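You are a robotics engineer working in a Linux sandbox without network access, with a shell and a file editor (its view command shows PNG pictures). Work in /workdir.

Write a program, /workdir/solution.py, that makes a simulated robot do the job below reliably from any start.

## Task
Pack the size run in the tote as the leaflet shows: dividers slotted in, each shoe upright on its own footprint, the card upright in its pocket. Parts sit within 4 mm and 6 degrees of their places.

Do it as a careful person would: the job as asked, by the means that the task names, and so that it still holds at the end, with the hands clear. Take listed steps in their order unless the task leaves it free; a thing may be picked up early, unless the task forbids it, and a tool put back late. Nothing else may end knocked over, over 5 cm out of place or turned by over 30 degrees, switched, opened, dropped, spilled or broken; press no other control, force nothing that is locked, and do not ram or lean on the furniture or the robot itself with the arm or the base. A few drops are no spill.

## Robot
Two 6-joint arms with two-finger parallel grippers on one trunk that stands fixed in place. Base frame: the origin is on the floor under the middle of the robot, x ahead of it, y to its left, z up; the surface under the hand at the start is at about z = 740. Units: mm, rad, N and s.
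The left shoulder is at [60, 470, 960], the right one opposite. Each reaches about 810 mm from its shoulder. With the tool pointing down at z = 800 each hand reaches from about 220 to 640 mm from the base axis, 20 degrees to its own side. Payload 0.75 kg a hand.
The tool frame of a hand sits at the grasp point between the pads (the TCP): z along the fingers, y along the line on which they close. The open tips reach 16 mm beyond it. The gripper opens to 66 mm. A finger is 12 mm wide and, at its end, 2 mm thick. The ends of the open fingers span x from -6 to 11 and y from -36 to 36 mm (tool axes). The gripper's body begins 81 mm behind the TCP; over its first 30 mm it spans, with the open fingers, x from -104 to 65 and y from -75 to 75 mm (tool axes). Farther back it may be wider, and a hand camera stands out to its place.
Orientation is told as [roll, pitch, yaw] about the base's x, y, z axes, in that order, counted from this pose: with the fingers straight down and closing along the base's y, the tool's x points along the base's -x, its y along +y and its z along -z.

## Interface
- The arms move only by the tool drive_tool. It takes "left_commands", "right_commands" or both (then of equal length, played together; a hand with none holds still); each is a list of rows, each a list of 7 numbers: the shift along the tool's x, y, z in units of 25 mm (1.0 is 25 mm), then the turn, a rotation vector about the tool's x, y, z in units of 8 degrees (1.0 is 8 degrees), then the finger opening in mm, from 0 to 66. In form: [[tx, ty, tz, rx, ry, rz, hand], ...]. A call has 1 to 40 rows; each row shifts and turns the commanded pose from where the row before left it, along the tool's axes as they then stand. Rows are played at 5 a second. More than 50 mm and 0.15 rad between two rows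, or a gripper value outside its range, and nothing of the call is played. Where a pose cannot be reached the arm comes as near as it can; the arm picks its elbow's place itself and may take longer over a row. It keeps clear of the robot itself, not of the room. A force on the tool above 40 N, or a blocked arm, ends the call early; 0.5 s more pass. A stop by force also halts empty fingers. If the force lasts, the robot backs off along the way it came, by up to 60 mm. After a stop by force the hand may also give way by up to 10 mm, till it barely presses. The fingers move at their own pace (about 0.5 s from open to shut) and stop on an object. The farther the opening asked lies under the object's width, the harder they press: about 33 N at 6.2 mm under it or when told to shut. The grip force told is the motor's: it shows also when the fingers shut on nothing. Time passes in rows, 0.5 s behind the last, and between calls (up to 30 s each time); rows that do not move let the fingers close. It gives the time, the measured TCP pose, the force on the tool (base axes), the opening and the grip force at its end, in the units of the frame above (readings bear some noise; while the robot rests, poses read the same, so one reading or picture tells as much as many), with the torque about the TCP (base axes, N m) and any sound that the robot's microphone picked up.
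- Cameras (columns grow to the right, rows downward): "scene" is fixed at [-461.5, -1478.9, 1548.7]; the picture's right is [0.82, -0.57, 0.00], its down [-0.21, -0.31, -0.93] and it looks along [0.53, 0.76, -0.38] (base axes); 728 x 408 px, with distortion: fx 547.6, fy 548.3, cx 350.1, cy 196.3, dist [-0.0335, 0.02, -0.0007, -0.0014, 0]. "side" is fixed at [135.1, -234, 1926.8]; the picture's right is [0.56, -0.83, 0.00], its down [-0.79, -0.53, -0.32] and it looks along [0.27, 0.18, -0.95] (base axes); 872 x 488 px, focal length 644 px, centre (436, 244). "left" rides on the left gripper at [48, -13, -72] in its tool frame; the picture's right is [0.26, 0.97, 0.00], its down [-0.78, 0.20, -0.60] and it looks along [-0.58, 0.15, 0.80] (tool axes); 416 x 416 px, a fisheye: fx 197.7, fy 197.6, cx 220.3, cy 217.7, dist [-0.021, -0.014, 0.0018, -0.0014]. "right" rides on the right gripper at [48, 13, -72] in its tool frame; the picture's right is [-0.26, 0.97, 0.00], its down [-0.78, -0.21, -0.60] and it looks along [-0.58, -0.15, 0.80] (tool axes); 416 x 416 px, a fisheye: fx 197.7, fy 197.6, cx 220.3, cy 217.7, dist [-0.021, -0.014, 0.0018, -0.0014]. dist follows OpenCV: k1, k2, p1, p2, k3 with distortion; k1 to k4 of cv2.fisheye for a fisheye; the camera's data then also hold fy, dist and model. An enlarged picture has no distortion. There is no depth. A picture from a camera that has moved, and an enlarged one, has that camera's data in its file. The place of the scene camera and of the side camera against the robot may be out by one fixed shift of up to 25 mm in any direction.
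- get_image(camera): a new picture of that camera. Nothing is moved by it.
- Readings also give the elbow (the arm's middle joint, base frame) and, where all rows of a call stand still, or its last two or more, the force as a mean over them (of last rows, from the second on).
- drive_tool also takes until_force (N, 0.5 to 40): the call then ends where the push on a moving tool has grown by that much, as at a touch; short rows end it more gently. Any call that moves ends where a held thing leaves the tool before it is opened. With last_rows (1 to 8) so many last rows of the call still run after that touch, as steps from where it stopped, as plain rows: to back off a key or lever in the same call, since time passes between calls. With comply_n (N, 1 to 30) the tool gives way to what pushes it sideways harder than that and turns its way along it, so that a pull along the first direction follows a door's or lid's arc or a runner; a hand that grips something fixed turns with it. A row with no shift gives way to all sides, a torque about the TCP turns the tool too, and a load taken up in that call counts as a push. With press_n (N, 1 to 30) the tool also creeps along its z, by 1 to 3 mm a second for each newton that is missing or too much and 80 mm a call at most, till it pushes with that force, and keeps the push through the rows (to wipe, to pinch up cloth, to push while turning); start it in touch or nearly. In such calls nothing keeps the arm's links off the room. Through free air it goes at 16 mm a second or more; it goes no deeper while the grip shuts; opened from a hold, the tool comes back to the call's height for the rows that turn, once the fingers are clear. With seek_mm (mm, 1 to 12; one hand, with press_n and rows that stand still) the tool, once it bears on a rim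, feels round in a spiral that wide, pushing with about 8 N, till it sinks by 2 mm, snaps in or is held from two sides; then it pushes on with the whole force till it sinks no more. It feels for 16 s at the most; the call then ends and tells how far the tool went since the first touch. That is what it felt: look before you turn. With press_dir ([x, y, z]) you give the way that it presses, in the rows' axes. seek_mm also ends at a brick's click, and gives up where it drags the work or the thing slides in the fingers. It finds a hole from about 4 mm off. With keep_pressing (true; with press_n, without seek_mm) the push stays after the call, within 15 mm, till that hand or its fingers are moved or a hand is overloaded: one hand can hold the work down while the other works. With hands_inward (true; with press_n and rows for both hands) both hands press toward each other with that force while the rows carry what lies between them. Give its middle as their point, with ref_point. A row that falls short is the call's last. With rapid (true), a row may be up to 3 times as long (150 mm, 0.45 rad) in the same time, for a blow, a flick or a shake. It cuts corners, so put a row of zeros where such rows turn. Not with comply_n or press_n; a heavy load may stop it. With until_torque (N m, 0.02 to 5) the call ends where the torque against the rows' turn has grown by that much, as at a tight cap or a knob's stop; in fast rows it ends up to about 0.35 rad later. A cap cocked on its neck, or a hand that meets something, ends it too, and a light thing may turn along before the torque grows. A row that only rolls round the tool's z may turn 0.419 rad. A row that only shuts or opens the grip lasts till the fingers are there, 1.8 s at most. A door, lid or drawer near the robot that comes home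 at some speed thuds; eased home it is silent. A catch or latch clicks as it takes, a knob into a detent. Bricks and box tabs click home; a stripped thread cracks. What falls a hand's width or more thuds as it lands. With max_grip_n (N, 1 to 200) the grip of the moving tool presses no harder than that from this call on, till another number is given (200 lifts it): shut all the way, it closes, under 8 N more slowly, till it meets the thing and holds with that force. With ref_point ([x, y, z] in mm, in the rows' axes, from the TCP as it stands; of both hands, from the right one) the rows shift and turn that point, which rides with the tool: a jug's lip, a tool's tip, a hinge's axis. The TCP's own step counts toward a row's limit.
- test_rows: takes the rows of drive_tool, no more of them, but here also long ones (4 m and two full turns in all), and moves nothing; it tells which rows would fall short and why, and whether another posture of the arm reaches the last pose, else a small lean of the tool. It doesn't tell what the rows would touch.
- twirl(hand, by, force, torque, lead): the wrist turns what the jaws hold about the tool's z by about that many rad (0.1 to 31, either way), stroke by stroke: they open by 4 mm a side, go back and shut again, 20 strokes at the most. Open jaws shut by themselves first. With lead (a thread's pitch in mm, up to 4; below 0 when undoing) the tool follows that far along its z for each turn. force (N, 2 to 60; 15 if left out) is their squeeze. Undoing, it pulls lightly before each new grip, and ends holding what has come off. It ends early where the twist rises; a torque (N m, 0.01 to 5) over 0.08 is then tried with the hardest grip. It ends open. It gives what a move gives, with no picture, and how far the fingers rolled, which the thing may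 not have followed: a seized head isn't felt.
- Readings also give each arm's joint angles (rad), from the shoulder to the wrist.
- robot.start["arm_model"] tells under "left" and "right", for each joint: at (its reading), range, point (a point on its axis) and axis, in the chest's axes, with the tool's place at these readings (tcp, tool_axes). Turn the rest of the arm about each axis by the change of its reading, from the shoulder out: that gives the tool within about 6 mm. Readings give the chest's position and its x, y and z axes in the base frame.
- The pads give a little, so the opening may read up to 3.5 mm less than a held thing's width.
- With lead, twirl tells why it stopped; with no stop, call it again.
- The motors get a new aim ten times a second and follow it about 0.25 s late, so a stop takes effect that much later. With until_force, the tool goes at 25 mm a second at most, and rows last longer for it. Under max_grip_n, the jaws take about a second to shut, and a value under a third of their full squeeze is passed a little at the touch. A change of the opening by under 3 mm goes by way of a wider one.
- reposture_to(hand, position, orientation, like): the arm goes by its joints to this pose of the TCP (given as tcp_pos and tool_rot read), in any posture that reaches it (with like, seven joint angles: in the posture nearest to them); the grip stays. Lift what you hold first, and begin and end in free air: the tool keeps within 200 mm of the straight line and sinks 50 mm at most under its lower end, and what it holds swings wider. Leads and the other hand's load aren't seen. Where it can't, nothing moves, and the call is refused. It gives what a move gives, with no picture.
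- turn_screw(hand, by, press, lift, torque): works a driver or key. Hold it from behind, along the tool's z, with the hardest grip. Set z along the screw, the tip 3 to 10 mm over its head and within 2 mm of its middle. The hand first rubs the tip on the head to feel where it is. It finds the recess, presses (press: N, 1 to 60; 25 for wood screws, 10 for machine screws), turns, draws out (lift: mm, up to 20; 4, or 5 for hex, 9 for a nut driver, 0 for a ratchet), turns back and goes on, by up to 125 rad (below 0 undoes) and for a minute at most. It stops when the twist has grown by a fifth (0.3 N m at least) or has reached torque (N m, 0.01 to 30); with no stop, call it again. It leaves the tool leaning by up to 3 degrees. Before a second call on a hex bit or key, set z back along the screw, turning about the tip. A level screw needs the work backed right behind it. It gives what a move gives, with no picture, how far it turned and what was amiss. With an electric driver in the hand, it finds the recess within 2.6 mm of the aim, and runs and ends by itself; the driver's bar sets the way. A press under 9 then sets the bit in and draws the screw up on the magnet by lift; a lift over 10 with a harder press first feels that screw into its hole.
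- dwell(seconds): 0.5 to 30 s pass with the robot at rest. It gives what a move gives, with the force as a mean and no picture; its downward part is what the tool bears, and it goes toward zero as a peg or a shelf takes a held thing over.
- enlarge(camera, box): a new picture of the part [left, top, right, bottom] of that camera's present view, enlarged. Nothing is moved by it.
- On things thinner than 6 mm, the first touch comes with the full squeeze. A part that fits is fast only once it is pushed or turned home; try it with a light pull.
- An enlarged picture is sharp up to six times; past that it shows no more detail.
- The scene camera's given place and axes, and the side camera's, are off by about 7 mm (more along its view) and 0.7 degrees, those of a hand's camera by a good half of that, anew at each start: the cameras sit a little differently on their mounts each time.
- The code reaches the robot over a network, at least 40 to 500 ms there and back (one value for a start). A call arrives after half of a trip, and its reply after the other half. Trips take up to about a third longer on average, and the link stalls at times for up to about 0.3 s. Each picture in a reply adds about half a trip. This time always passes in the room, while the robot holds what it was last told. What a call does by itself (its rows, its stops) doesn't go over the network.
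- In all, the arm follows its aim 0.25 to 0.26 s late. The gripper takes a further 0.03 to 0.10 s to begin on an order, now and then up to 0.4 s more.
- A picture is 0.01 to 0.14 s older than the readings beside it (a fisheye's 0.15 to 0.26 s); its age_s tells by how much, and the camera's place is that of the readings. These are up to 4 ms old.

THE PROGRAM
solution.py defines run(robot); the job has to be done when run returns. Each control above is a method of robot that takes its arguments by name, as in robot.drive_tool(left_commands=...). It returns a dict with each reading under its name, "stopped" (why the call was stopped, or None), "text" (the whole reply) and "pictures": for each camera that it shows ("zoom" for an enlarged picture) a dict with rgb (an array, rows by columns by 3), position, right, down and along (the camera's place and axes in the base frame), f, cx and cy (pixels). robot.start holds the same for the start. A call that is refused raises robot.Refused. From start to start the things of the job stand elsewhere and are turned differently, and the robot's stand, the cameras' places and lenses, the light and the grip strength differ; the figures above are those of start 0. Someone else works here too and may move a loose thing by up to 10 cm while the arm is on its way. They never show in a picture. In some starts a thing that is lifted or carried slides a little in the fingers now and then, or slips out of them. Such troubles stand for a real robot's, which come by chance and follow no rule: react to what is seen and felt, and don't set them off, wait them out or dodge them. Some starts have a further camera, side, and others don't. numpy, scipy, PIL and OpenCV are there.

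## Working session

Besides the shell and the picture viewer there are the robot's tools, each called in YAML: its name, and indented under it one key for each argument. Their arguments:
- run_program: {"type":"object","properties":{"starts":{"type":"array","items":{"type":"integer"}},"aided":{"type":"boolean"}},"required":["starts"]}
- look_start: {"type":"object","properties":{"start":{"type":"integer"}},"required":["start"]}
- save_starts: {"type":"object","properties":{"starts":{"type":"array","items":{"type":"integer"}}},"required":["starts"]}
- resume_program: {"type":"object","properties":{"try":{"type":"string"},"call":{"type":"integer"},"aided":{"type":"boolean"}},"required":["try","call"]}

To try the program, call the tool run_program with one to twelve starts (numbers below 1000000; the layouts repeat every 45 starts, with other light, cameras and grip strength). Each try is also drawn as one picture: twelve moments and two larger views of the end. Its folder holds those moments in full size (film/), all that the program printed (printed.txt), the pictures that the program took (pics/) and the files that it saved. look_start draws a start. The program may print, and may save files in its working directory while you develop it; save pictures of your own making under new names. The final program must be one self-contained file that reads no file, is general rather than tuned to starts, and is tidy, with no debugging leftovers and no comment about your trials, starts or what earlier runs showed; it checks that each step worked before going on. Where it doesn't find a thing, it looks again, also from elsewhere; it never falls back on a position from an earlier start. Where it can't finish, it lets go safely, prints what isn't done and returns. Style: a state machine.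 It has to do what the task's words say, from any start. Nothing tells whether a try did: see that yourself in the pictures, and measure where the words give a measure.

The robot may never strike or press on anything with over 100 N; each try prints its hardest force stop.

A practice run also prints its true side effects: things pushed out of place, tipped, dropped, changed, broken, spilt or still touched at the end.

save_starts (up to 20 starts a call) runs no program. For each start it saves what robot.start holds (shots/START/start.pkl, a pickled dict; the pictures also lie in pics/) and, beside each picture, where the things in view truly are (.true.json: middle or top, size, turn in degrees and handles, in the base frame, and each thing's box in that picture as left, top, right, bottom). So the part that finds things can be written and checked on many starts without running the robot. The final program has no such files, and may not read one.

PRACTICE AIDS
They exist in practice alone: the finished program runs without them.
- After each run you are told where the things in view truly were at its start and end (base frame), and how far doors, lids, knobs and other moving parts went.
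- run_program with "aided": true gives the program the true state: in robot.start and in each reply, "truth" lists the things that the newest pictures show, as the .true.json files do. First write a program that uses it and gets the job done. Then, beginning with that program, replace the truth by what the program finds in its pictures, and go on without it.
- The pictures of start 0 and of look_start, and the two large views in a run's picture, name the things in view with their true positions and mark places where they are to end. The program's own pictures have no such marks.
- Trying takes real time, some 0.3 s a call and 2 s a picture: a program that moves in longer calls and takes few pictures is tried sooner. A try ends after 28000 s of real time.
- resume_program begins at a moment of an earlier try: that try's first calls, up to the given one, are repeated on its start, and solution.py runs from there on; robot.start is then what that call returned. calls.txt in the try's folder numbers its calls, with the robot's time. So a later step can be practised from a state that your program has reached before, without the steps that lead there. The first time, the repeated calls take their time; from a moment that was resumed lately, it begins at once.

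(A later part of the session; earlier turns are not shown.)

run_program:
  starts: [131,135,136,138,139,141,142,146,147,148,153,169]
  aided: true

```text
start 131: the program ran to its end; ended at 1520 s after 1027 calls; force stops 0; side effects: none; picture: runs/040_start131/film.png
truly, at the start (base frame, mm): brown divider middle [442.0, 265.0, 776.0], turned -2.0 degrees; brown divider middle [443.0, 301.0, 776.0], turned -2.0 degrees; brown divider middle [445.0, 337.0, 776.0], turned -2.0 degrees; white divider middle [446.0, 373.0, 776.0], turned -2.0 degrees; pink shoe middle [299.0, -281.0, 771.0], turned -93.0 degrees; pink shoe middle [506.0, -159.0, 771.0], turned -91.0 degrees; yellow shoe middle [342.0, 491.0, 773.0], turned -172.0 degrees; yellow shoe middle [512.0, -399.0, 773.0], turned -102.0 degrees; green shoe middle [309.0, -161.0, 775.0], turned -90.0 degrees; green shoe middle [483.0, -270.0, 775.0], turned 88.0 degrees; red shoe middle [324.0, -431.0, 778.0], turned -60.0 degrees; red shoe middle [490.0, 562.0, 777.0], turned -52.0 degrees; size run card middle [231.0, 335.0, 776.0], turned -103.0 degrees; shoe strap middle [331.0, -426.0, 796.0], turned to -0.0 degrees (shut 0.0, open 110.0); shoe strap middle [519.0, -401.0, 790.0], turned to -0.0 degrees (shut 0.0, open 110.0); shoe strap middle [343.0, 483.0, 790.0], turned to -0.0 degrees (shut 0.0, open 110.0)
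truly, at the end (base frame, mm): brown divider middle [394.0, -29.0, 774.0], turned 0.0 degrees; brown divider middle [394.0, 52.0, 774.0], turned 0.0 degrees; brown divider middle [394.0, 133.0, 774.0], turned 0.0 degrees; white divider middle [394.0, 52.0, 774.0], turned -90.0 degrees; pink shoe middle [308.0, 173.0, 775.0], turned -90.0 degrees; pink shoe middle [307.0, 91.0, 775.0], turned -90.0 degrees; yellow shoe middle [308.0, 13.0, 777.0], turned -90.0 degrees; yellow shoe middle [307.0, -70.0, 777.0], turned -90.0 degrees; green shoe middle [480.0, 174.0, 779.0], turned -90.0 degrees; green shoe middle [480.0, 92.0, 779.0], turned -90.0 degrees; red shoe middle [481.0, 11.0, 781.0], turned -91.0 degrees; red shoe middle [480.0, -69.0, 781.0], turned -90.0 degrees; size run card middle [216.0, 52.0, 800.0], turned -90.0 degrees; divider stand middle [444.0, 320.0, 752.0], turned -92.0 degrees; card stand middle [232.0, 335.0, 751.0], turned -103.0 degrees; shoe strap middle [315.0, 174.0, 790.0], turned to -0.0 degrees (shut 0.0, open 110.0)
truly, parts that move: shoe strap turns from 0 (shut) to 110 (open) degrees: -0 at the start, -0 to -0 on the way, -0 at the end; shoe strap turns from 0 (shut) to 110 (open) degrees: -0 at the start, -0 to -0 on the way, -0 at the end; shoe strap turns from 0 (shut) to 110 (open) degrees: -0 at the start, -0 to -0 on the way, -0 at the end; shoe strap turns from 0 (shut) to 110 (open) degrees: -0 at the start, -0 to -0 on the way, -0 at the end; shoe strap turns from 0 (shut) to 110 (open) degrees: -0 at the start, -0 to -0 on the way, -0 at the end; shoe strap turns from 0 (shut) to 110 (open) degrees: -0 at the start, -0 to -0 on the way, -0 at the end; shoe strap turns from 0 (shut) to 110 (open) degrees: -0 at the start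, -0 to -0 on the way, -0 at the end; shoe strap turns from 0 (shut) to 110 (open) degrees: -0 at the start, -0 to -0 on the way, -0 at the end
The tote is packed.

start 135: the program ran to its end; ended at 1524 s after 1059 calls; force stops 0; side effects: none; picture: runs/040_start135/film.png
truly, at the start (base frame, mm): brown divider middle [550.0, 161.0, 776.0], turned -1.0 degrees; brown divider middle [550.0, 197.0, 776.0], turned -1.0 degrees; brown divider middle [551.0, 233.0, 776.0], turned -1.0 degrees; white divider middle [552.0, 269.0, 776.0], turned -1.0 degrees; pink shoe middle [430.0, -501.0, 771.0], turned -35.0 degrees; pink shoe middle [640.0, -279.0, 771.0], turned -97.0 degrees; yellow shoe middle [399.0, 451.0, 773.0], turned 15.0 degrees; yellow shoe middle [608.0, -471.0, 773.0], turned -95.0 degrees; green shoe middle [419.0, -276.0, 775.0], turned -86.0 degrees; green shoe middle [517.0, -376.0, 775.0], turned 84.0 degrees; red shoe middle [600.0, -579.0, 778.0], turned -98.0 degrees; red shoe middle [581.0, 425.0, 777.0], turned 162.0 degrees; size run card middle [310.0, 218.0, 776.0], turned -100.0 degrees; grooved tote middle [491.0, -50.0, 776.0], turned -90.0 degrees; card stand middle [309.0, 218.0, 751.0], turned -100.0 degrees; shoe strap middle [427.0, -275.0, 793.0], turned to -0.0 degrees (shut 0.0, open 110.0)
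truly, at the end (base frame, mm): brown divider middle [494.0, -130.0, 774.0], turned 179.0 degrees; brown divider middle [494.0, -48.0, 774.0], turned -1.0 degrees; brown divider middle [495.0, 32.0, 774.0], turned -1.0 degrees; white divider middle [494.0, -48.0, 774.0], turned -90.0 degrees; pink shoe middle [409.0, 74.0, 775.0], turned -91.0 degrees; pink shoe middle [407.0, -7.0, 775.0], turned -90.0 degrees; yellow shoe middle [407.0, -86.0, 777.0], turned -91.0 degrees; yellow shoe middle [408.0, -168.0, 777.0], turned -90.0 degrees; green shoe middle [582.0, 72.0, 779.0], turned -92.0 degrees; green shoe middle [580.0, -9.0, 779.0], turned -90.0 degrees; red shoe middle [579.0, -89.0, 781.0], turned -90.0 degrees; red shoe middle [580.0, -171.0, 781.0], turned -90.0 degrees; size run card middle [318.0, -48.0, 800.0], turned 90.0 degrees; shoe strap middle [415.0, -168.0, 794.0], turned to -0.0 degrees (shut 0.0, open 110.0); card stand middle [309.0, 218.0, 751.0], turned -100.0 degrees; shoe strap middle [588.0, -171.0, 800.0], turned to -0.0 degrees (shut 0.0, open 110.0)
truly, parts that move: shoe strap turns from 0 (shut) to 110 (open) degrees: -0 at the start, -0 to -0 on the way, -0 at the end; shoe strap turns from 0 (shut) to 110 (open) degrees: -0 at the start, -0 to -0 on the way, -0 at the end; shoe strap turns from 0 (shut) to 110 (open) degrees: -0 at the start, -0 to -0 on the way, -0 at the end; shoe strap turns from 0 (shut) to 110 (open) degrees: -0 at the start, -0 to -0 on the way, -0 at the end; shoe strap turns from 0 (shut) to 110 (open) degrees: -0 at the start, -0 to -0 on the way, -0 at the end; shoe strap turns from 0 (shut) to 110 (open) degrees: -0 at the start, -0 to -0 on the way, -0 at the end; shoe strap turns from 0 (shut) to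 110 (open) degrees: -0 at the start, -0 to -0 on the way, -0 at the end; shoe strap turns from 0 (shut) to 110 (open) degrees: -0 at the start, -0 to -0 on the way, -0 at the end
The tote is packed.

start 136: the program ran to its end; ended at 2030 s after 1138 calls; force stops 0; side effects: none; picture: runs/040_start136/film.png
truly, at the start (base frame, mm): brown divider middle [544.0, 220.0, 776.0], turned -2.0 degrees; brown divider middle [545.0, 256.0, 776.0], turned -2.0 degrees; brown divider middle [546.0, 292.0, 776.0], turned -2.0 degrees; white divider middle [548.0, 328.0, 776.0], turned -2.0 degrees; pink shoe middle [329.0, -325.0, 771.0], turned -81.0 degrees; pink shoe middle [571.0, -221.0, 771.0], turned -86.0 degrees; yellow shoe middle [320.0, 483.0, 773.0], turned 55.0 degrees; yellow shoe middle [566.0, -492.0, 773.0], turned -37.0 degrees; green shoe middle [330.0, -219.0, 775.0], turned -85.0 degrees; green shoe middle [549.0, -317.0, 775.0], turned 90.0 degrees; red shoe middle [372.0, -500.0, 778.0], turned 93.0 degrees; red shoe middle [543.0, 457.0, 777.0], turned -4.0 degrees; size run card middle [298.0, 292.0, 776.0], turned -82.0 degrees; grooved tote middle [441.0, 0.0, 776.0], turned -90.0 degrees; shoe strap middle [338.0, -218.0, 793.0], turned to -0.0 degrees (shut 0.0, open 110.0); shoe strap middle [313.0, 487.0, 790.0], turned to -0.0 degrees (shut 0.0, open 110.0)
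truly, at the end (base frame, mm): brown divider middle [443.0, -80.0, 774.0], turned 0.0 degrees; brown divider middle [444.0, 2.0, 774.0], turned 0.0 degrees; brown divider middle [444.0, 82.0, 774.0], turned 0.0 degrees; white divider middle [444.0, 1.0, 774.0], turned -90.0 degrees; pink shoe middle [358.0, 124.0, 775.0], turned -90.0 degrees; pink shoe middle [357.0, 42.0, 775.0], turned -90.0 degrees; yellow shoe middle [358.0, -37.0, 777.0], turned -91.0 degrees; yellow shoe middle [357.0, -120.0, 777.0], turned -91.0 degrees; green shoe middle [530.0, 123.0, 779.0], turned -90.0 degrees; green shoe middle [531.0, 41.0, 779.0], turned -90.0 degrees; red shoe middle [530.0, -40.0, 781.0], turned -91.0 degrees; red shoe middle [530.0, -121.0, 781.0], turned -90.0 degrees; size run card middle [268.0, 1.0, 800.0], turned -90.0 degrees; card stand middle [296.0, 293.0, 751.0], turned -82.0 degrees; divider stand middle [546.0, 274.0, 752.0], turned -92.0 degrees; shoe strap middle [364.0, -120.0, 794.0], turned to -0.0 degrees (shut 0.0, open 110.0)
truly, parts that move: shoe strap turns from 0 (shut) to 110 (open) degrees: -0 at the start, -0 to -0 on the way, -0 at the end; shoe strap turns from 0 (shut) to 110 (open) degrees: -0 at the start, -0 to -0 on the way, -0 at the end; shoe strap turns from 0 (shut) to 110 (open) degrees: -0 at the start, -0 to -0 on the way, -0 at the end; shoe strap turns from 0 (shut) to 110 (open) degrees: -0 at the start, -0 to -0 on the way, -0 at the end; shoe strap turns from 0 (shut) to 110 (open) degrees: -0 at the start, -0 to -0 on the way, -0 at the end; shoe strap turns from 0 (shut) to 110 (open) degrees: -0 at the start, -0 to -0 on the way, -0 at the end; shoe strap turns from 0 (shut) to 110 (open) degrees: -0 at the start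, -0 to -0 on the way, -0 at the end; shoe strap turns from 0 (shut) to 110 (open) degrees: -0 at the start, -0 to -0 on the way, -0 at the end
The tote is packed.

start 138: the program ran to its end; ended at 1593 s after 1109 calls; force stops 0; side effects: none; picture: runs/040_start138/film.png
truly, at the start (base frame, mm): brown divider middle [569.0, 266.0, 776.0], turned 2.0 degrees; brown divider middle [568.0, 302.0, 776.0], turned 2.0 degrees; brown divider middle [567.0, 338.0, 776.0], turned 2.0 degrees; white divider middle [566.0, 374.0, 776.0], turned 2.0 degrees; pink shoe middle [370.0, -285.0, 771.0], turned -100.0 degrees; pink shoe middle [582.0, -173.0, 771.0], turned -85.0 degrees; yellow shoe middle [507.0, 519.0, 773.0], turned 4.0 degrees; yellow shoe middle [607.0, -425.0, 773.0], turned -66.0 degrees; green shoe middle [371.0, -186.0, 775.0], turned -92.0 degrees; green shoe middle [561.0, -270.0, 775.0], turned 95.0 degrees; red shoe middle [426.0, -485.0, 778.0], turned -133.0 degrees; red shoe middle [658.0, 532.0, 777.0], turned 66.0 degrees; size run card middle [344.0, 329.0, 776.0], turned -103.0 degrees; shoe strap middle [379.0, -186.0, 793.0], turned to -0.0 degrees (shut 0.0, open 110.0); grooved tote middle [491.0, 50.0, 776.0], turned -90.0 degrees; card stand middle [343.0, 329.0, 751.0], turned -103.0 degrees
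truly, at the end (base frame, mm): brown divider middle [493.0, -31.0, 774.0], turned 0.0 degrees; brown divider middle [493.0, 50.0, 774.0], turned 0.0 degrees; brown divider middle [494.0, 131.0, 774.0], turned 0.0 degrees; white divider middle [493.0, 50.0, 774.0], turned -90.0 degrees; pink shoe middle [407.0, 170.0, 775.0], turned -91.0 degrees; pink shoe middle [407.0, 89.0, 775.0], turned -91.0 degrees; yellow shoe middle [407.0, 10.0, 777.0], turned -91.0 degrees; yellow shoe middle [406.0, -73.0, 777.0], turned -90.0 degrees; green shoe middle [580.0, 171.0, 779.0], turned -90.0 degrees; green shoe middle [579.0, 90.0, 779.0], turned -90.0 degrees; red shoe middle [581.0, 8.0, 781.0], turned -91.0 degrees; red shoe middle [578.0, -70.0, 781.0], turned -90.0 degrees; size run card middle [317.0, 48.0, 800.0], turned 90.0 degrees; card stand middle [346.0, 328.0, 751.0], turned -103.0 degrees; shoe strap middle [414.0, 170.0, 790.0], turned to -0.0 degrees (shut 0.0, open 110.0); divider stand middle [568.0, 321.0, 752.0], turned -89.0 degrees
truly, parts that move: shoe strap turns from 0 (shut) to 110 (open) degrees: -0 at the start, -0 to -0 on the way, -0 at the end; shoe strap turns from 0 (shut) to 110 (open) degrees: -0 at the start, -0 to -0 on the way, -0 at the end; shoe strap turns from 0 (shut) to 110 (open) degrees: -0 at the start, -0 to -0 on the way, -0 at the end; shoe strap turns from 0 (shut) to 110 (open) degrees: -0 at the start, -0 to -0 on the way, -0 at the end; shoe strap turns from 0 (shut) to 110 (open) degrees: -0 at the start, -0 to -0 on the way, -0 at the end; shoe strap turns from 0 (shut) to 110 (open) degrees: -0 at the start, -0 to -0 on the way, -0 at the end; shoe strap turns from 0 (shut) to 110 (open) degrees: -0 at the start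, -0 to -0 on the way, -0 at the end; shoe strap turns from 0 (shut) to 110 (open) degrees: -0 at the start, -0 to -0 on the way, -0 at the end
The tote is packed.

start 139: the program ran to its end; ended at 1811 s after 1002 calls; force stops 0; side effects: none; picture: runs/040_start139/film.png
truly, at the start (base frame, mm): brown divider middle [492.0, 177.0, 776.0], turned -5.0 degrees; brown divider middle [495.0, 212.0, 776.0], turned -5.0 degrees; brown divider middle [498.0, 248.0, 776.0], turned -5.0 degrees; white divider middle [501.0, 284.0, 776.0], turned -5.0 degrees; pink shoe middle [384.0, -373.0, 771.0], turned -96.0 degrees; pink shoe middle [516.0, -272.0, 771.0], turned -87.0 degrees; yellow shoe middle [353.0, 434.0, 773.0], turned -173.0 degrees; yellow shoe middle [574.0, -539.0, 773.0], turned 161.0 degrees; green shoe middle [334.0, -276.0, 775.0], turned -92.0 degrees; green shoe middle [562.0, -375.0, 775.0], turned 89.0 degrees; red shoe middle [373.0, -462.0, 778.0], turned 95.0 degrees; red shoe middle [505.0, 454.0, 777.0], turned -38.0 degrees; size run card middle [257.0, 206.0, 776.0], turned -84.0 degrees; grooved tote middle [441.0, -50.0, 776.0], turned -90.0 degrees; shoe strap middle [342.0, -276.0, 793.0], turned to -0.0 degrees (shut 0.0, open 110.0); card stand middle [256.0, 205.0, 751.0], turned -84.0 degrees
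truly, at the end (base frame, mm): brown divider middle [444.0, -131.0, 774.0], turned 180.0 degrees; brown divider middle [444.0, -49.0, 774.0], turned 0.0 degrees; brown divider middle [445.0, 32.0, 774.0], turned 0.0 degrees; white divider middle [444.0, -49.0, 774.0], turned -90.0 degrees; pink shoe middle [357.0, 73.0, 775.0], turned -91.0 degrees; pink shoe middle [357.0, -10.0, 775.0], turned -90.0 degrees; yellow shoe middle [357.0, -90.0, 777.0], turned -90.0 degrees; yellow shoe middle [358.0, -172.0, 777.0], turned -90.0 degrees; green shoe middle [532.0, 71.0, 779.0], turned -91.0 degrees; green shoe middle [530.0, -9.0, 779.0], turned -90.0 degrees; red shoe middle [531.0, -90.0, 781.0], turned -90.0 degrees; red shoe middle [530.0, -171.0, 781.0], turned -90.0 degrees; size run card middle [268.0, -50.0, 800.0], turned 90.0 degrees; shoe strap middle [365.0, -172.0, 794.0], turned to -0.0 degrees (shut 0.0, open 110.0); shoe strap middle [538.0, -171.0, 800.0], turned to -0.0 degrees (shut 0.0, open 110.0); divider stand middle [496.0, 232.0, 752.0], turned -96.0 degrees
truly, parts that move: shoe strap turns from 0 (shut) to 110 (open) degrees: -0 at the start, -0 to -0 on the way, -0 at the end; shoe strap turns from 0 (shut) to 110 (open) degrees: -0 at the start, -0 to -0 on the way, -0 at the end; shoe strap turns from 0 (shut) to 110 (open) degrees: -0 at the start, -0 to -0 on the way, -0 at the end; shoe strap turns from 0 (shut) to 110 (open) degrees: -0 at the start, -0 to -0 on the way, -0 at the end; shoe strap turns from 0 (shut) to 110 (open) degrees: -0 at the start, -0 to -0 on the way, -0 at the end; shoe strap turns from 0 (shut) to 110 (open) degrees: -0 at the start, -0 to -0 on the way, -0 at the end; shoe strap turns from 0 (shut) to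 110 (open) degrees: -0 at the start, -0 to -0 on the way, -0 at the end; shoe strap turns from 0 (shut) to 110 (open) degrees: -0 at the start, -0 to -0 on the way, -0 at the end
The tote is packed.

start 141: the program ran to its end; ended at 1466 s after 1061 calls; force stops 0; side effects: none; picture: runs/040_start141/film.png
truly, at the start (base frame, mm): brown divider middle [526.0, 196.0, 776.0], turned 1.0 degrees; brown divider middle [525.0, 232.0, 776.0], turned 1.0 degrees; brown divider middle [525.0, 268.0, 776.0], turned 1.0 degrees; white divider middle [524.0, 304.0, 776.0], turned 1.0 degrees; pink shoe middle [335.0, -384.0, 771.0], turned -89.0 degrees; pink shoe middle [532.0, -292.0, 771.0], turned -70.0 degrees; yellow shoe middle [287.0, 414.0, 773.0], turned -13.0 degrees; yellow shoe middle [410.0, -589.0, 773.0], turned 115.0 degrees; green shoe middle [341.0, -289.0, 775.0], turned -83.0 degrees; green shoe middle [548.0, -407.0, 775.0], turned 75.0 degrees; red shoe middle [346.0, -465.0, 778.0], turned 92.0 degrees; red shoe middle [537.0, 465.0, 777.0], turned 14.0 degrees; size run card middle [293.0, 222.0, 776.0], turned -72.0 degrees; grooved tote middle [441.0, -50.0, 776.0], turned -90.0 degrees; shoe strap middle [535.0, 473.0, 796.0], turned to -0.0 degrees (shut 0.0, open 110.0); shoe strap middle [349.0, -288.0, 793.0], turned to -0.0 degrees (shut 0.0, open 110.0)
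truly, at the end (base frame, mm): brown divider middle [445.0, -128.0, 774.0], turned -180.0 degrees; brown divider middle [445.0, -47.0, 774.0], turned 0.0 degrees; brown divider middle [445.0, 34.0, 774.0], turned 0.0 degrees; white divider middle [445.0, -47.0, 774.0], turned -90.0 degrees; pink shoe middle [358.0, 74.0, 775.0], turned -90.0 degrees; pink shoe middle [358.0, -5.0, 775.0], turned -90.0 degrees; yellow shoe middle [359.0, -88.0, 777.0], turned -90.0 degrees; yellow shoe middle [357.0, -168.0, 777.0], turned -90.0 degrees; green shoe middle [531.0, 74.0, 779.0], turned -90.0 degrees; green shoe middle [532.0, -6.0, 779.0], turned -90.0 degrees; red shoe middle [530.0, -88.0, 781.0], turned -90.0 degrees; red shoe middle [530.0, -167.0, 781.0], turned -89.0 degrees; size run card middle [267.0, -47.0, 800.0], turned -90.0 degrees; shoe strap middle [365.0, -168.0, 794.0], turned to -0.0 degrees (shut 0.0, open 110.0); card stand middle [292.0, 223.0, 751.0], turned -72.0 degrees; shoe strap middle [539.0, -167.0, 800.0], turned to -0.0 degrees (shut 0.0, open 110.0)
truly, parts that move: shoe strap turns from 0 (shut) to 110 (open) degrees: -0 at the start, -0 to -0 on the way, -0 at the end; shoe strap turns from 0 (shut) to 110 (open) degrees: -0 at the start, -0 to -0 on the way, -0 at the end; shoe strap turns from 0 (shut) to 110 (open) degrees: -0 at the start, -0 to -0 on the way, -0 at the end; shoe strap turns from 0 (shut) to 110 (open) degrees: -0 at the start, -0 to -0 on the way, -0 at the end; shoe strap turns from 0 (shut) to 110 (open) degrees: -0 at the start, -0 to -0 on the way, -0 at the end; shoe strap turns from 0 (shut) to 110 (open) degrees: -0 at the start, -0 to -0 on the way, -0 at the end; shoe strap turns from 0 (shut) to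 110 (open) degrees: -0 at the start, -0 to -0 on the way, -0 at the end; shoe strap turns from 0 (shut) to 110 (open) degrees: -0 at the start, -0 to -0 on the way, -0 at the end
The tote is packed.

start 142: the program ran to its end; ended at 1798 s after 1113 calls; force stops 0; side effects: none; picture: runs/040_start142/film.png
truly, at the start (base frame, mm): brown divider middle [576.0, 149.0, 776.0], turned -7.0 degrees; brown divider middle [580.0, 185.0, 776.0], turned -7.0 degrees; brown divider middle [584.0, 220.0, 776.0], turned -7.0 degrees; white divider middle [588.0, 256.0, 776.0], turned -7.0 degrees; pink shoe middle [361.0, -428.0, 771.0], turned -83.0 degrees; pink shoe middle [577.0, -314.0, 771.0], turned -92.0 degrees; yellow shoe middle [444.0, 378.0, 773.0], turned -110.0 degrees; yellow shoe middle [576.0, -522.0, 773.0], turned -95.0 degrees; green shoe middle [376.0, -336.0, 775.0], turned -83.0 degrees; green shoe middle [585.0, -427.0, 775.0], turned -89.0 degrees; red shoe middle [393.0, -549.0, 778.0], turned 97.0 degrees; red shoe middle [653.0, 365.0, 777.0], turned 79.0 degrees; size run card middle [352.0, 135.0, 776.0], turned -122.0 degrees; shoe strap middle [452.0, 376.0, 790.0], turned to -0.0 degrees (shut 0.0, open 110.0); shoe strap middle [645.0, 367.0, 796.0], turned to -0.0 degrees (shut 0.0, open 110.0); divider stand middle [582.0, 203.0, 752.0], turned -97.0 degrees
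truly, at the end (base frame, mm): brown divider middle [493.0, -179.0, 774.0], turned 180.0 degrees; brown divider middle [494.0, -99.0, 774.0], turned 180.0 degrees; brown divider middle [493.0, -17.0, 774.0], turned 0.0 degrees; white divider middle [493.0, -98.0, 774.0], turned -90.0 degrees; pink shoe middle [406.0, 22.0, 775.0], turned -90.0 degrees; pink shoe middle [406.0, -58.0, 775.0], turned -90.0 degrees; yellow shoe middle [407.0, -138.0, 777.0], turned -91.0 degrees; yellow shoe middle [407.0, -219.0, 777.0], turned -90.0 degrees; green shoe middle [579.0, 23.0, 779.0], turned -90.0 degrees; green shoe middle [580.0, -58.0, 779.0], turned -90.0 degrees; red shoe middle [581.0, -139.0, 781.0], turned -90.0 degrees; red shoe middle [579.0, -219.0, 781.0], turned -90.0 degrees; size run card middle [317.0, -99.0, 800.0], turned 90.0 degrees; shoe strap middle [414.0, -220.0, 794.0], turned to -0.0 degrees (shut 0.0, open 110.0); shoe strap middle [415.0, -138.0, 794.0], turned to -0.0 degrees (shut 0.0, open 110.0); shoe strap middle [587.0, -219.0, 800.0], turned to -0.0 degrees (shut 0.0, open 110.0)
truly, parts that move: shoe strap turns from 0 (shut) to 110 (open) degrees: -0 at the start, -0 to -0 on the way, -0 at the end; shoe strap turns from 0 (shut) to 110 (open) degrees: -0 at the start, -0 to -0 on the way, -0 at the end; shoe strap turns from 0 (shut) to 110 (open) degrees: -0 at the start, -0 to -0 on the way, -0 at the end; shoe strap turns from 0 (shut) to 110 (open) degrees: -0 at the start, -0 to -0 on the way, -0 at the end; shoe strap turns from 0 (shut) to 110 (open) degrees: -0 at the start, -0 to -0 on the way, -0 at the end; shoe strap turns from 0 (shut) to 110 (open) degrees: -0 at the start, -0 to -0 on the way, -0 at the end; shoe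 strap turns from 0 (shut) to 110 (open) degrees: -0 at the start, -0 to -0 on the way, -0 at the end; shoe strap turns from 0 (shut) to 110 (open) degrees: -0 at the start, -0 to -0 on the way, -0 at the end
The tote is packed.

start 146: the program ran to its end; ended at 3200 s after 2017 calls; force stops 0; side effects: none; picture: runs/040_start146/film.png
truly, at the start (base frame, mm): brown divider middle [614.0, 173.0, 776.0], turned 1.0 degrees; brown divider middle [614.0, 209.0, 776.0], turned 1.0 degrees; brown divider middle [613.0, 245.0, 776.0], turned 1.0 degrees; white divider middle [612.0, 281.0, 776.0], turned 1.0 degrees; pink shoe middle [452.0, -389.0, 771.0], turned -76.0 degrees; pink shoe middle [657.0, -286.0, 771.0], turned -99.0 degrees; yellow shoe middle [479.0, 443.0, 773.0], turned -1.0 degrees; yellow shoe middle [652.0, -521.0, 773.0], turned 118.0 degrees; green shoe middle [443.0, -289.0, 775.0], turned -93.0 degrees; green shoe middle [635.0, -386.0, 775.0], turned 99.0 degrees; red shoe middle [455.0, -567.0, 778.0], turned 147.0 degrees; red shoe middle [631.0, 474.0, 777.0], turned 114.0 degrees; size run card middle [374.0, 203.0, 776.0], turned -102.0 degrees; shoe strap middle [450.0, -574.0, 796.0], turned to -0.0 degrees (shut 0.0, open 110.0); shoe strap middle [478.0, 450.0, 790.0], turned to -0.0 degrees (shut 0.0, open 110.0); card stand middle [372.0, 204.0, 751.0], turned -102.0 degrees
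truly, at the end (base frame, mm): brown divider middle [543.0, -129.0, 774.0], turned 180.0 degrees; brown divider middle [545.0, -47.0, 774.0], turned 0.0 degrees; brown divider middle [545.0, 33.0, 774.0], turned 0.0 degrees; white divider middle [544.0, -48.0, 774.0], turned -90.0 degrees; pink shoe middle [458.0, 75.0, 775.0], turned -90.0 degrees; pink shoe middle [458.0, -7.0, 775.0], turned -91.0 degrees; yellow shoe middle [458.0, -87.0, 777.0], turned -91.0 degrees; yellow shoe middle [457.0, -169.0, 777.0], turned -90.0 degrees; green shoe middle [632.0, 73.0, 779.0], turned -91.0 degrees; green shoe middle [630.0, -7.0, 779.0], turned -90.0 degrees; red shoe middle [630.0, -87.0, 781.0], turned -90.0 degrees; red shoe middle [629.0, -170.0, 781.0], turned -90.0 degrees; size run card middle [368.0, -46.0, 800.0], turned 90.0 degrees; shoe strap middle [464.0, -169.0, 794.0], turned to -0.0 degrees (shut 0.0, open 110.0); card stand middle [372.0, 204.0, 751.0], turned -102.0 degrees; shoe strap middle [465.0, -87.0, 794.0], turned to -0.0 degrees (shut 0.0, open 110.0)
truly, parts that move: shoe strap turns from 0 (shut) to 110 (open) degrees: -0 at the start, -0 to -0 on the way, -0 at the end; shoe strap turns from 0 (shut) to 110 (open) degrees: -0 at the start, -0 to -0 on the way, -0 at the end; shoe strap turns from 0 (shut) to 110 (open) degrees: -0 at the start, -0 to -0 on the way, -0 at the end; shoe strap turns from 0 (shut) to 110 (open) degrees: -0 at the start, -0 to -0 on the way, -0 at the end; shoe strap turns from 0 (shut) to 110 (open) degrees: -0 at the start, -0 to -0 on the way, -0 at the end; shoe strap turns from 0 (shut) to 110 (open) degrees: -0 at the start, -0 to -0 on the way, -0 at the end; shoe strap turns from 0 (shut) to 110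 (open) degrees: -0 at the start, -0 to -0 on the way, -0 at the end; shoe strap turns from 0 (shut) to 110 (open) degrees: -0 at the start, -0 to -0 on the way, -0 at the end
The tote is packed.

start 147: the program ran to its end; ended at 1508 s after 1066 calls; force stops 0; side effects: none; picture: runs/040_start147/film.png
truly, at the start (base frame, mm): brown divider middle [558.0, 217.0, 776.0], turned 1.0 degrees; brown divider middle [557.0, 253.0, 776.0], turned 1.0 degrees; brown divider middle [557.0, 289.0, 776.0], turned 1.0 degrees; white divider middle [556.0, 325.0, 776.0], turned 1.0 degrees; pink shoe middle [412.0, -329.0, 771.0], turned -77.0 degrees; pink shoe middle [609.0, -233.0, 771.0], turned -86.0 degrees; yellow shoe middle [363.0, 433.0, 773.0], turned 161.0 degrees; yellow shoe middle [559.0, -486.0, 773.0], turned 120.0 degrees; green shoe middle [415.0, -231.0, 775.0], turned -88.0 degrees; green shoe middle [593.0, -318.0, 775.0], turned 88.0 degrees; red shoe middle [391.0, -500.0, 778.0], turned 34.0 degrees; red shoe middle [536.0, 488.0, 777.0], turned -63.0 degrees; size run card middle [320.0, 231.0, 776.0], turned -73.0 degrees; shoe strap middle [423.0, -231.0, 793.0], turned to -0.0 degrees (shut 0.0, open 110.0); grooved tote middle [491.0, 0.0, 776.0], turned -90.0 degrees; shoe strap middle [360.0, 425.0, 790.0], turned to -0.0 degrees (shut 0.0, open 110.0)
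truly, at the end (base frame, mm): brown divider middle [494.0, -80.0, 774.0], turned 0.0 degrees; brown divider middle [494.0, 0.0, 774.0], turned 0.0 degrees; brown divider middle [494.0, 81.0, 774.0], turned 0.0 degrees; white divider middle [493.0, 0.0, 774.0], turned -90.0 degrees; pink shoe middle [407.0, 121.0, 775.0], turned -91.0 degrees; pink shoe middle [406.0, 41.0, 775.0], turned -90.0 degrees; yellow shoe middle [407.0, -40.0, 777.0], turned -91.0 degrees; yellow shoe middle [406.0, -122.0, 777.0], turned -90.0 degrees; green shoe middle [581.0, 122.0, 779.0], turned -90.0 degrees; green shoe middle [578.0, 41.0, 779.0], turned -90.0 degrees; red shoe middle [581.0, -40.0, 781.0], turned -90.0 degrees; red shoe middle [579.0, -121.0, 781.0], turned -90.0 degrees; size run card middle [315.0, 0.0, 800.0], turned 90.0 degrees; card stand middle [319.0, 232.0, 751.0], turned -73.0 degrees; shoe strap middle [413.0, -122.0, 794.0], turned to -0.0 degrees (shut 0.0, open 110.0); divider stand middle [556.0, 272.0, 752.0], turned -89.0 degrees
truly, parts that move: shoe strap turns from 0 (shut) to 110 (open) degrees: -0 at the start, -0 to -0 on the way, -0 at the end; shoe strap turns from 0 (shut) to 110 (open) degrees: -0 at the start, -0 to -0 on the way, -0 at the end; shoe strap turns from 0 (shut) to 110 (open) degrees: -0 at the start, -0 to -0 on the way, -0 at the end; shoe strap turns from 0 (shut) to 110 (open) degrees: -0 at the start, -0 to -0 on the way, -0 at the end; shoe strap turns from 0 (shut) to 110 (open) degrees: -0 at the start, -0 to -0 on the way, -0 at the end; shoe strap turns from 0 (shut) to 110 (open) degrees: -0 at the start, -0 to -0 on the way, -0 at the end; shoe strap turns from 0 (shut) to 110 (open) degrees: -0 at the start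, -0 to -0 on the way, -0 at the end; shoe strap turns from 0 (shut) to 110 (open) degrees: -0 at the start, -0 to -0 on the way, -0 at the end
The tote is packed.

start 148: the program ran to its end; ended at 1289 s after 866 calls; force stops 0; side effects: none; picture: runs/040_start148/film.png
truly, at the start (base frame, mm): brown divider middle [470.0, 80.0, 776.0], turned -5.0 degrees; brown divider middle [473.0, 116.0, 776.0], turned -5.0 degrees; brown divider middle [476.0, 152.0, 776.0], turned -5.0 degrees; white divider middle [479.0, 188.0, 776.0], turned -5.0 degrees; pink shoe middle [326.0, -478.0, 771.0], turned -106.0 degrees; pink shoe middle [492.0, -367.0, 771.0], turned 94.0 degrees; yellow shoe middle [403.0, 323.0, 773.0], turned -31.0 degrees; yellow shoe middle [505.0, -585.0, 773.0], turned 85.0 degrees; green shoe middle [283.0, -373.0, 775.0], turned -99.0 degrees; green shoe middle [500.0, -472.0, 775.0], turned 81.0 degrees; red shoe middle [358.0, -685.0, 778.0], turned -98.0 degrees; red shoe middle [573.0, 349.0, 777.0], turned 16.0 degrees; size run card middle [231.0, 72.0, 776.0], turned -100.0 degrees; divider stand middle [475.0, 134.0, 752.0], turned -95.0 degrees; shoe strap middle [407.0, 329.0, 790.0], turned to -0.0 degrees (shut 0.0, open 110.0); card stand middle [230.0, 72.0, 751.0], turned -100.0 degrees
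truly, at the end (base frame, mm): brown divider middle [395.0, -231.0, 774.0], turned 0.0 degrees; brown divider middle [395.0, -151.0, 774.0], turned 180.0 degrees; brown divider middle [394.0, -69.0, 774.0], turned 0.0 degrees; white divider middle [395.0, -151.0, 774.0], turned -90.0 degrees; pink shoe middle [307.0, -29.0, 775.0], turned -90.0 degrees; pink shoe middle [308.0, -110.0, 775.0], turned -90.0 degrees; yellow shoe middle [308.0, -191.0, 777.0], turned -90.0 degrees; yellow shoe middle [309.0, -271.0, 777.0], turned -90.0 degrees; green shoe middle [481.0, -29.0, 779.0], turned -90.0 degrees; green shoe middle [481.0, -110.0, 779.0], turned -90.0 degrees; red shoe middle [480.0, -192.0, 781.0], turned -90.0 degrees; red shoe middle [480.0, -272.0, 781.0], turned -90.0 degrees; size run card middle [219.0, -152.0, 800.0], turned 90.0 degrees; shoe strap middle [316.0, -272.0, 794.0], turned to -0.0 degrees (shut 0.0, open 110.0); shoe strap middle [489.0, -272.0, 800.0], turned to -0.0 degrees (shut 0.0, open 110.0); shoe strap middle [316.0, -191.0, 794.0], turned to -0.0 degrees (shut 0.0, open 110.0)
truly, parts that move: shoe strap turns from 0 (shut) to 110 (open) degrees: -0 at the start, -0 to -0 on the way, -0 at the end; shoe strap turns from 0 (shut) to 110 (open) degrees: -0 at the start, -0 to -0 on the way, -0 at the end; shoe strap turns from 0 (shut) to 110 (open) degrees: -0 at the start, -0 to -0 on the way, -0 at the end; shoe strap turns from 0 (shut) to 110 (open) degrees: -0 at the start, -0 to -0 on the way, -0 at the end; shoe strap turns from 0 (shut) to 110 (open) degrees: -0 at the start, -0 to -0 on the way, -0 at the end; shoe strap turns from 0 (shut) to 110 (open) degrees: -0 at the start, -0 to -0 on the way, -0 at the end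; shoe strap turns from 0 (shut) to 110 (open) degrees: -0 at the start, -0 to -0 on the way, -0 at the end; shoe strap turns from 0 (shut) to 110 (open) degrees: -0 at the start, -0 to -0 on the way, -0 at the end
The tote is packed.

start 153: the program ran to its end; ended at 1530 s after 958 calls; force stops 0; side effects: none; picture: runs/040_start153/film.png
truly, at the start (base frame, mm): brown divider middle [522.0, 76.0, 776.0], turned -3.0 degrees; brown divider middle [524.0, 112.0, 776.0], turned -3.0 degrees; brown divider middle [525.0, 148.0, 776.0], turned -3.0 degrees; white divider middle [527.0, 184.0, 776.0], turned -3.0 degrees; pink shoe middle [365.0, -488.0, 771.0], turned -95.0 degrees; pink shoe middle [566.0, -373.0, 771.0], turned 102.0 degrees; yellow shoe middle [304.0, 356.0, 773.0], turned -128.0 degrees; yellow shoe middle [557.0, -632.0, 773.0], turned 32.0 degrees; green shoe middle [319.0, -373.0, 775.0], turned -92.0 degrees; green shoe middle [564.0, -487.0, 775.0], turned 90.0 degrees; red shoe middle [354.0, -647.0, 778.0], turned -178.0 degrees; red shoe middle [490.0, 330.0, 777.0], turned 24.0 degrees; size run card middle [296.0, 185.0, 776.0], turned -83.0 degrees; grooved tote middle [441.0, -150.0, 776.0], turned -90.0 degrees; shoe strap middle [327.0, -373.0, 793.0], turned to -0.0 degrees (shut 0.0, open 110.0); card stand middle [295.0, 185.0, 751.0], turned -83.0 degrees
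truly, at the end (base frame, mm): brown divider middle [445.0, -232.0, 774.0], turned -180.0 degrees; brown divider middle [444.0, -151.0, 774.0], turned -180.0 degrees; brown divider middle [444.0, -70.0, 774.0], turned 0.0 degrees; white divider middle [445.0, -151.0, 774.0], turned -90.0 degrees; pink shoe middle [358.0, -31.0, 775.0], turned -90.0 degrees; pink shoe middle [358.0, -111.0, 775.0], turned -90.0 degrees; yellow shoe middle [357.0, -192.0, 777.0], turned -90.0 degrees; yellow shoe middle [357.0, -273.0, 777.0], turned -90.0 degrees; green shoe middle [530.0, -29.0, 779.0], turned -90.0 degrees; green shoe middle [530.0, -110.0, 779.0], turned -89.0 degrees; red shoe middle [531.0, -192.0, 781.0], turned -90.0 degrees; red shoe middle [530.0, -272.0, 781.0], turned -90.0 degrees; size run card middle [266.0, -153.0, 800.0], turned 90.0 degrees; shoe strap middle [365.0, -274.0, 794.0], turned to -0.0 degrees (shut 0.0, open 110.0); shoe strap middle [539.0, -272.0, 800.0], turned to -0.0 degrees (shut 0.0, open 110.0); shoe strap middle [365.0, -192.0, 794.0], turned to -0.0 degrees (shut 0.0, open 110.0)
truly, parts that move: shoe strap turns from 0 (shut) to 110 (open) degrees: -0 at the start, -0 to -0 on the way, -0 at the end; shoe strap turns from 0 (shut) to 110 (open) degrees: -0 at the start, -0 to -0 on the way, -0 at the end; shoe strap turns from 0 (shut) to 110 (open) degrees: -0 at the start, -0 to -0 on the way, -0 at the end; shoe strap turns from 0 (shut) to 110 (open) degrees: -0 at the start, -0 to -0 on the way, -0 at the end; shoe strap turns from 0 (shut) to 110 (open) degrees: -0 at the start, -0 to -0 on the way, -0 at the end; shoe strap turns from 0 (shut) to 110 (open) degrees: -0 at the start, -0 to -0 on the way, -0 at the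 end; shoe strap turns from 0 (shut) to 110 (open) degrees: -0 at the start, -0 to -0 on the way, -0 at the end; shoe strap turns from 0 (shut) to 110 (open) degrees: -0 at the start, -0 to -0 on the way, -0 at the end
The tote is packed.

start 169: the program ran to its end; ended at 1299 s after 913 calls; force stops 0; side effects: none; picture: runs/040_start169/film.png
truly, at the start (base frame, mm): brown divider middle [462.0, 264.0, 776.0], turned -3.0 degrees; brown divider middle [465.0, 300.0, 776.0], turned -3.0 degrees; brown divider middle [467.0, 336.0, 776.0], turned -3.0 degrees; white divider middle [469.0, 372.0, 776.0], turned -3.0 degrees; pink shoe middle [286.0, -274.0, 771.0], turned -85.0 degrees; pink shoe middle [457.0, -188.0, 771.0], turned -78.0 degrees; yellow shoe middle [285.0, 484.0, 773.0], turned -57.0 degrees; yellow shoe middle [468.0, -470.0, 773.0], turned 17.0 degrees; green shoe middle [273.0, -191.0, 775.0], turned -88.0 degrees; green shoe middle [506.0, -295.0, 775.0], turned 82.0 degrees; red shoe middle [292.0, -377.0, 778.0], turned 78.0 degrees; red shoe middle [446.0, 515.0, 777.0], turned -167.0 degrees; size run card middle [223.0, 302.0, 776.0], turned -106.0 degrees; grooved tote middle [391.0, 50.0, 776.0], turned -90.0 degrees; shoe strap middle [281.0, -190.0, 793.0], turned to -0.0 degrees (shut 0.0, open 110.0); shoe strap middle [291.0, 488.0, 790.0], turned to -0.0 degrees (shut 0.0, open 110.0)
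truly, at the end (base frame, mm): brown divider middle [395.0, -29.0, 774.0], turned 0.0 degrees; brown divider middle [395.0, 52.0, 774.0], turned 0.0 degrees; brown divider middle [395.0, 134.0, 774.0], turned 0.0 degrees; white divider middle [395.0, 53.0, 774.0], turned 90.0 degrees; pink shoe middle [307.0, 175.0, 775.0], turned -90.0 degrees; pink shoe middle [307.0, 93.0, 775.0], turned -90.0 degrees; yellow shoe middle [308.0, 13.0, 777.0], turned -90.0 degrees; yellow shoe middle [309.0, -68.0, 777.0], turned -90.0 degrees; green shoe middle [480.0, 174.0, 779.0], turned -90.0 degrees; green shoe middle [480.0, 92.0, 779.0], turned -90.0 degrees; red shoe middle [482.0, 13.0, 781.0], turned -90.0 degrees; red shoe middle [480.0, -68.0, 781.0], turned -90.0 degrees; size run card middle [219.0, 51.0, 800.0], turned 90.0 degrees; divider stand middle [465.0, 318.0, 752.0], turned -94.0 degrees; card stand middle [220.0, 303.0, 751.0], turned -105.0 degrees; shoe strap middle [314.0, 175.0, 790.0], turned to -0.0 degrees (shut 0.0, open 110.0)
truly, parts that move: shoe strap turns from 0 (shut) to 110 (open) degrees: -0 at the start, -0 to -0 on the way, -0 at the end; shoe strap turns from 0 (shut) to 110 (open) degrees: -0 at the start, -0 to -0 on the way, -0 at the end; shoe strap turns from 0 (shut) to 110 (open) degrees: -0 at the start, -0 to -0 on the way, -0 at the end; shoe strap turns from 0 (shut) to 110 (open) degrees: -0 at the start, -0 to -0 on the way, -0 at the end; shoe strap turns from 0 (shut) to 110 (open) degrees: -0 at the start, -0 to -0 on the way, -0 at the end; shoe strap turns from 0 (shut) to 110 (open) degrees: -0 at the start, -0 to -0 on the way, -0 at the end; shoe strap turns from 0 (shut) to 110 (open) degrees: -0 at the start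, -0 to -0 on the way, -0 at the end; shoe strap turns from 0 (shut) to 110 (open) degrees: -0 at the start, -0 to -0 on the way, -0 at the end
The tote is packed.
```

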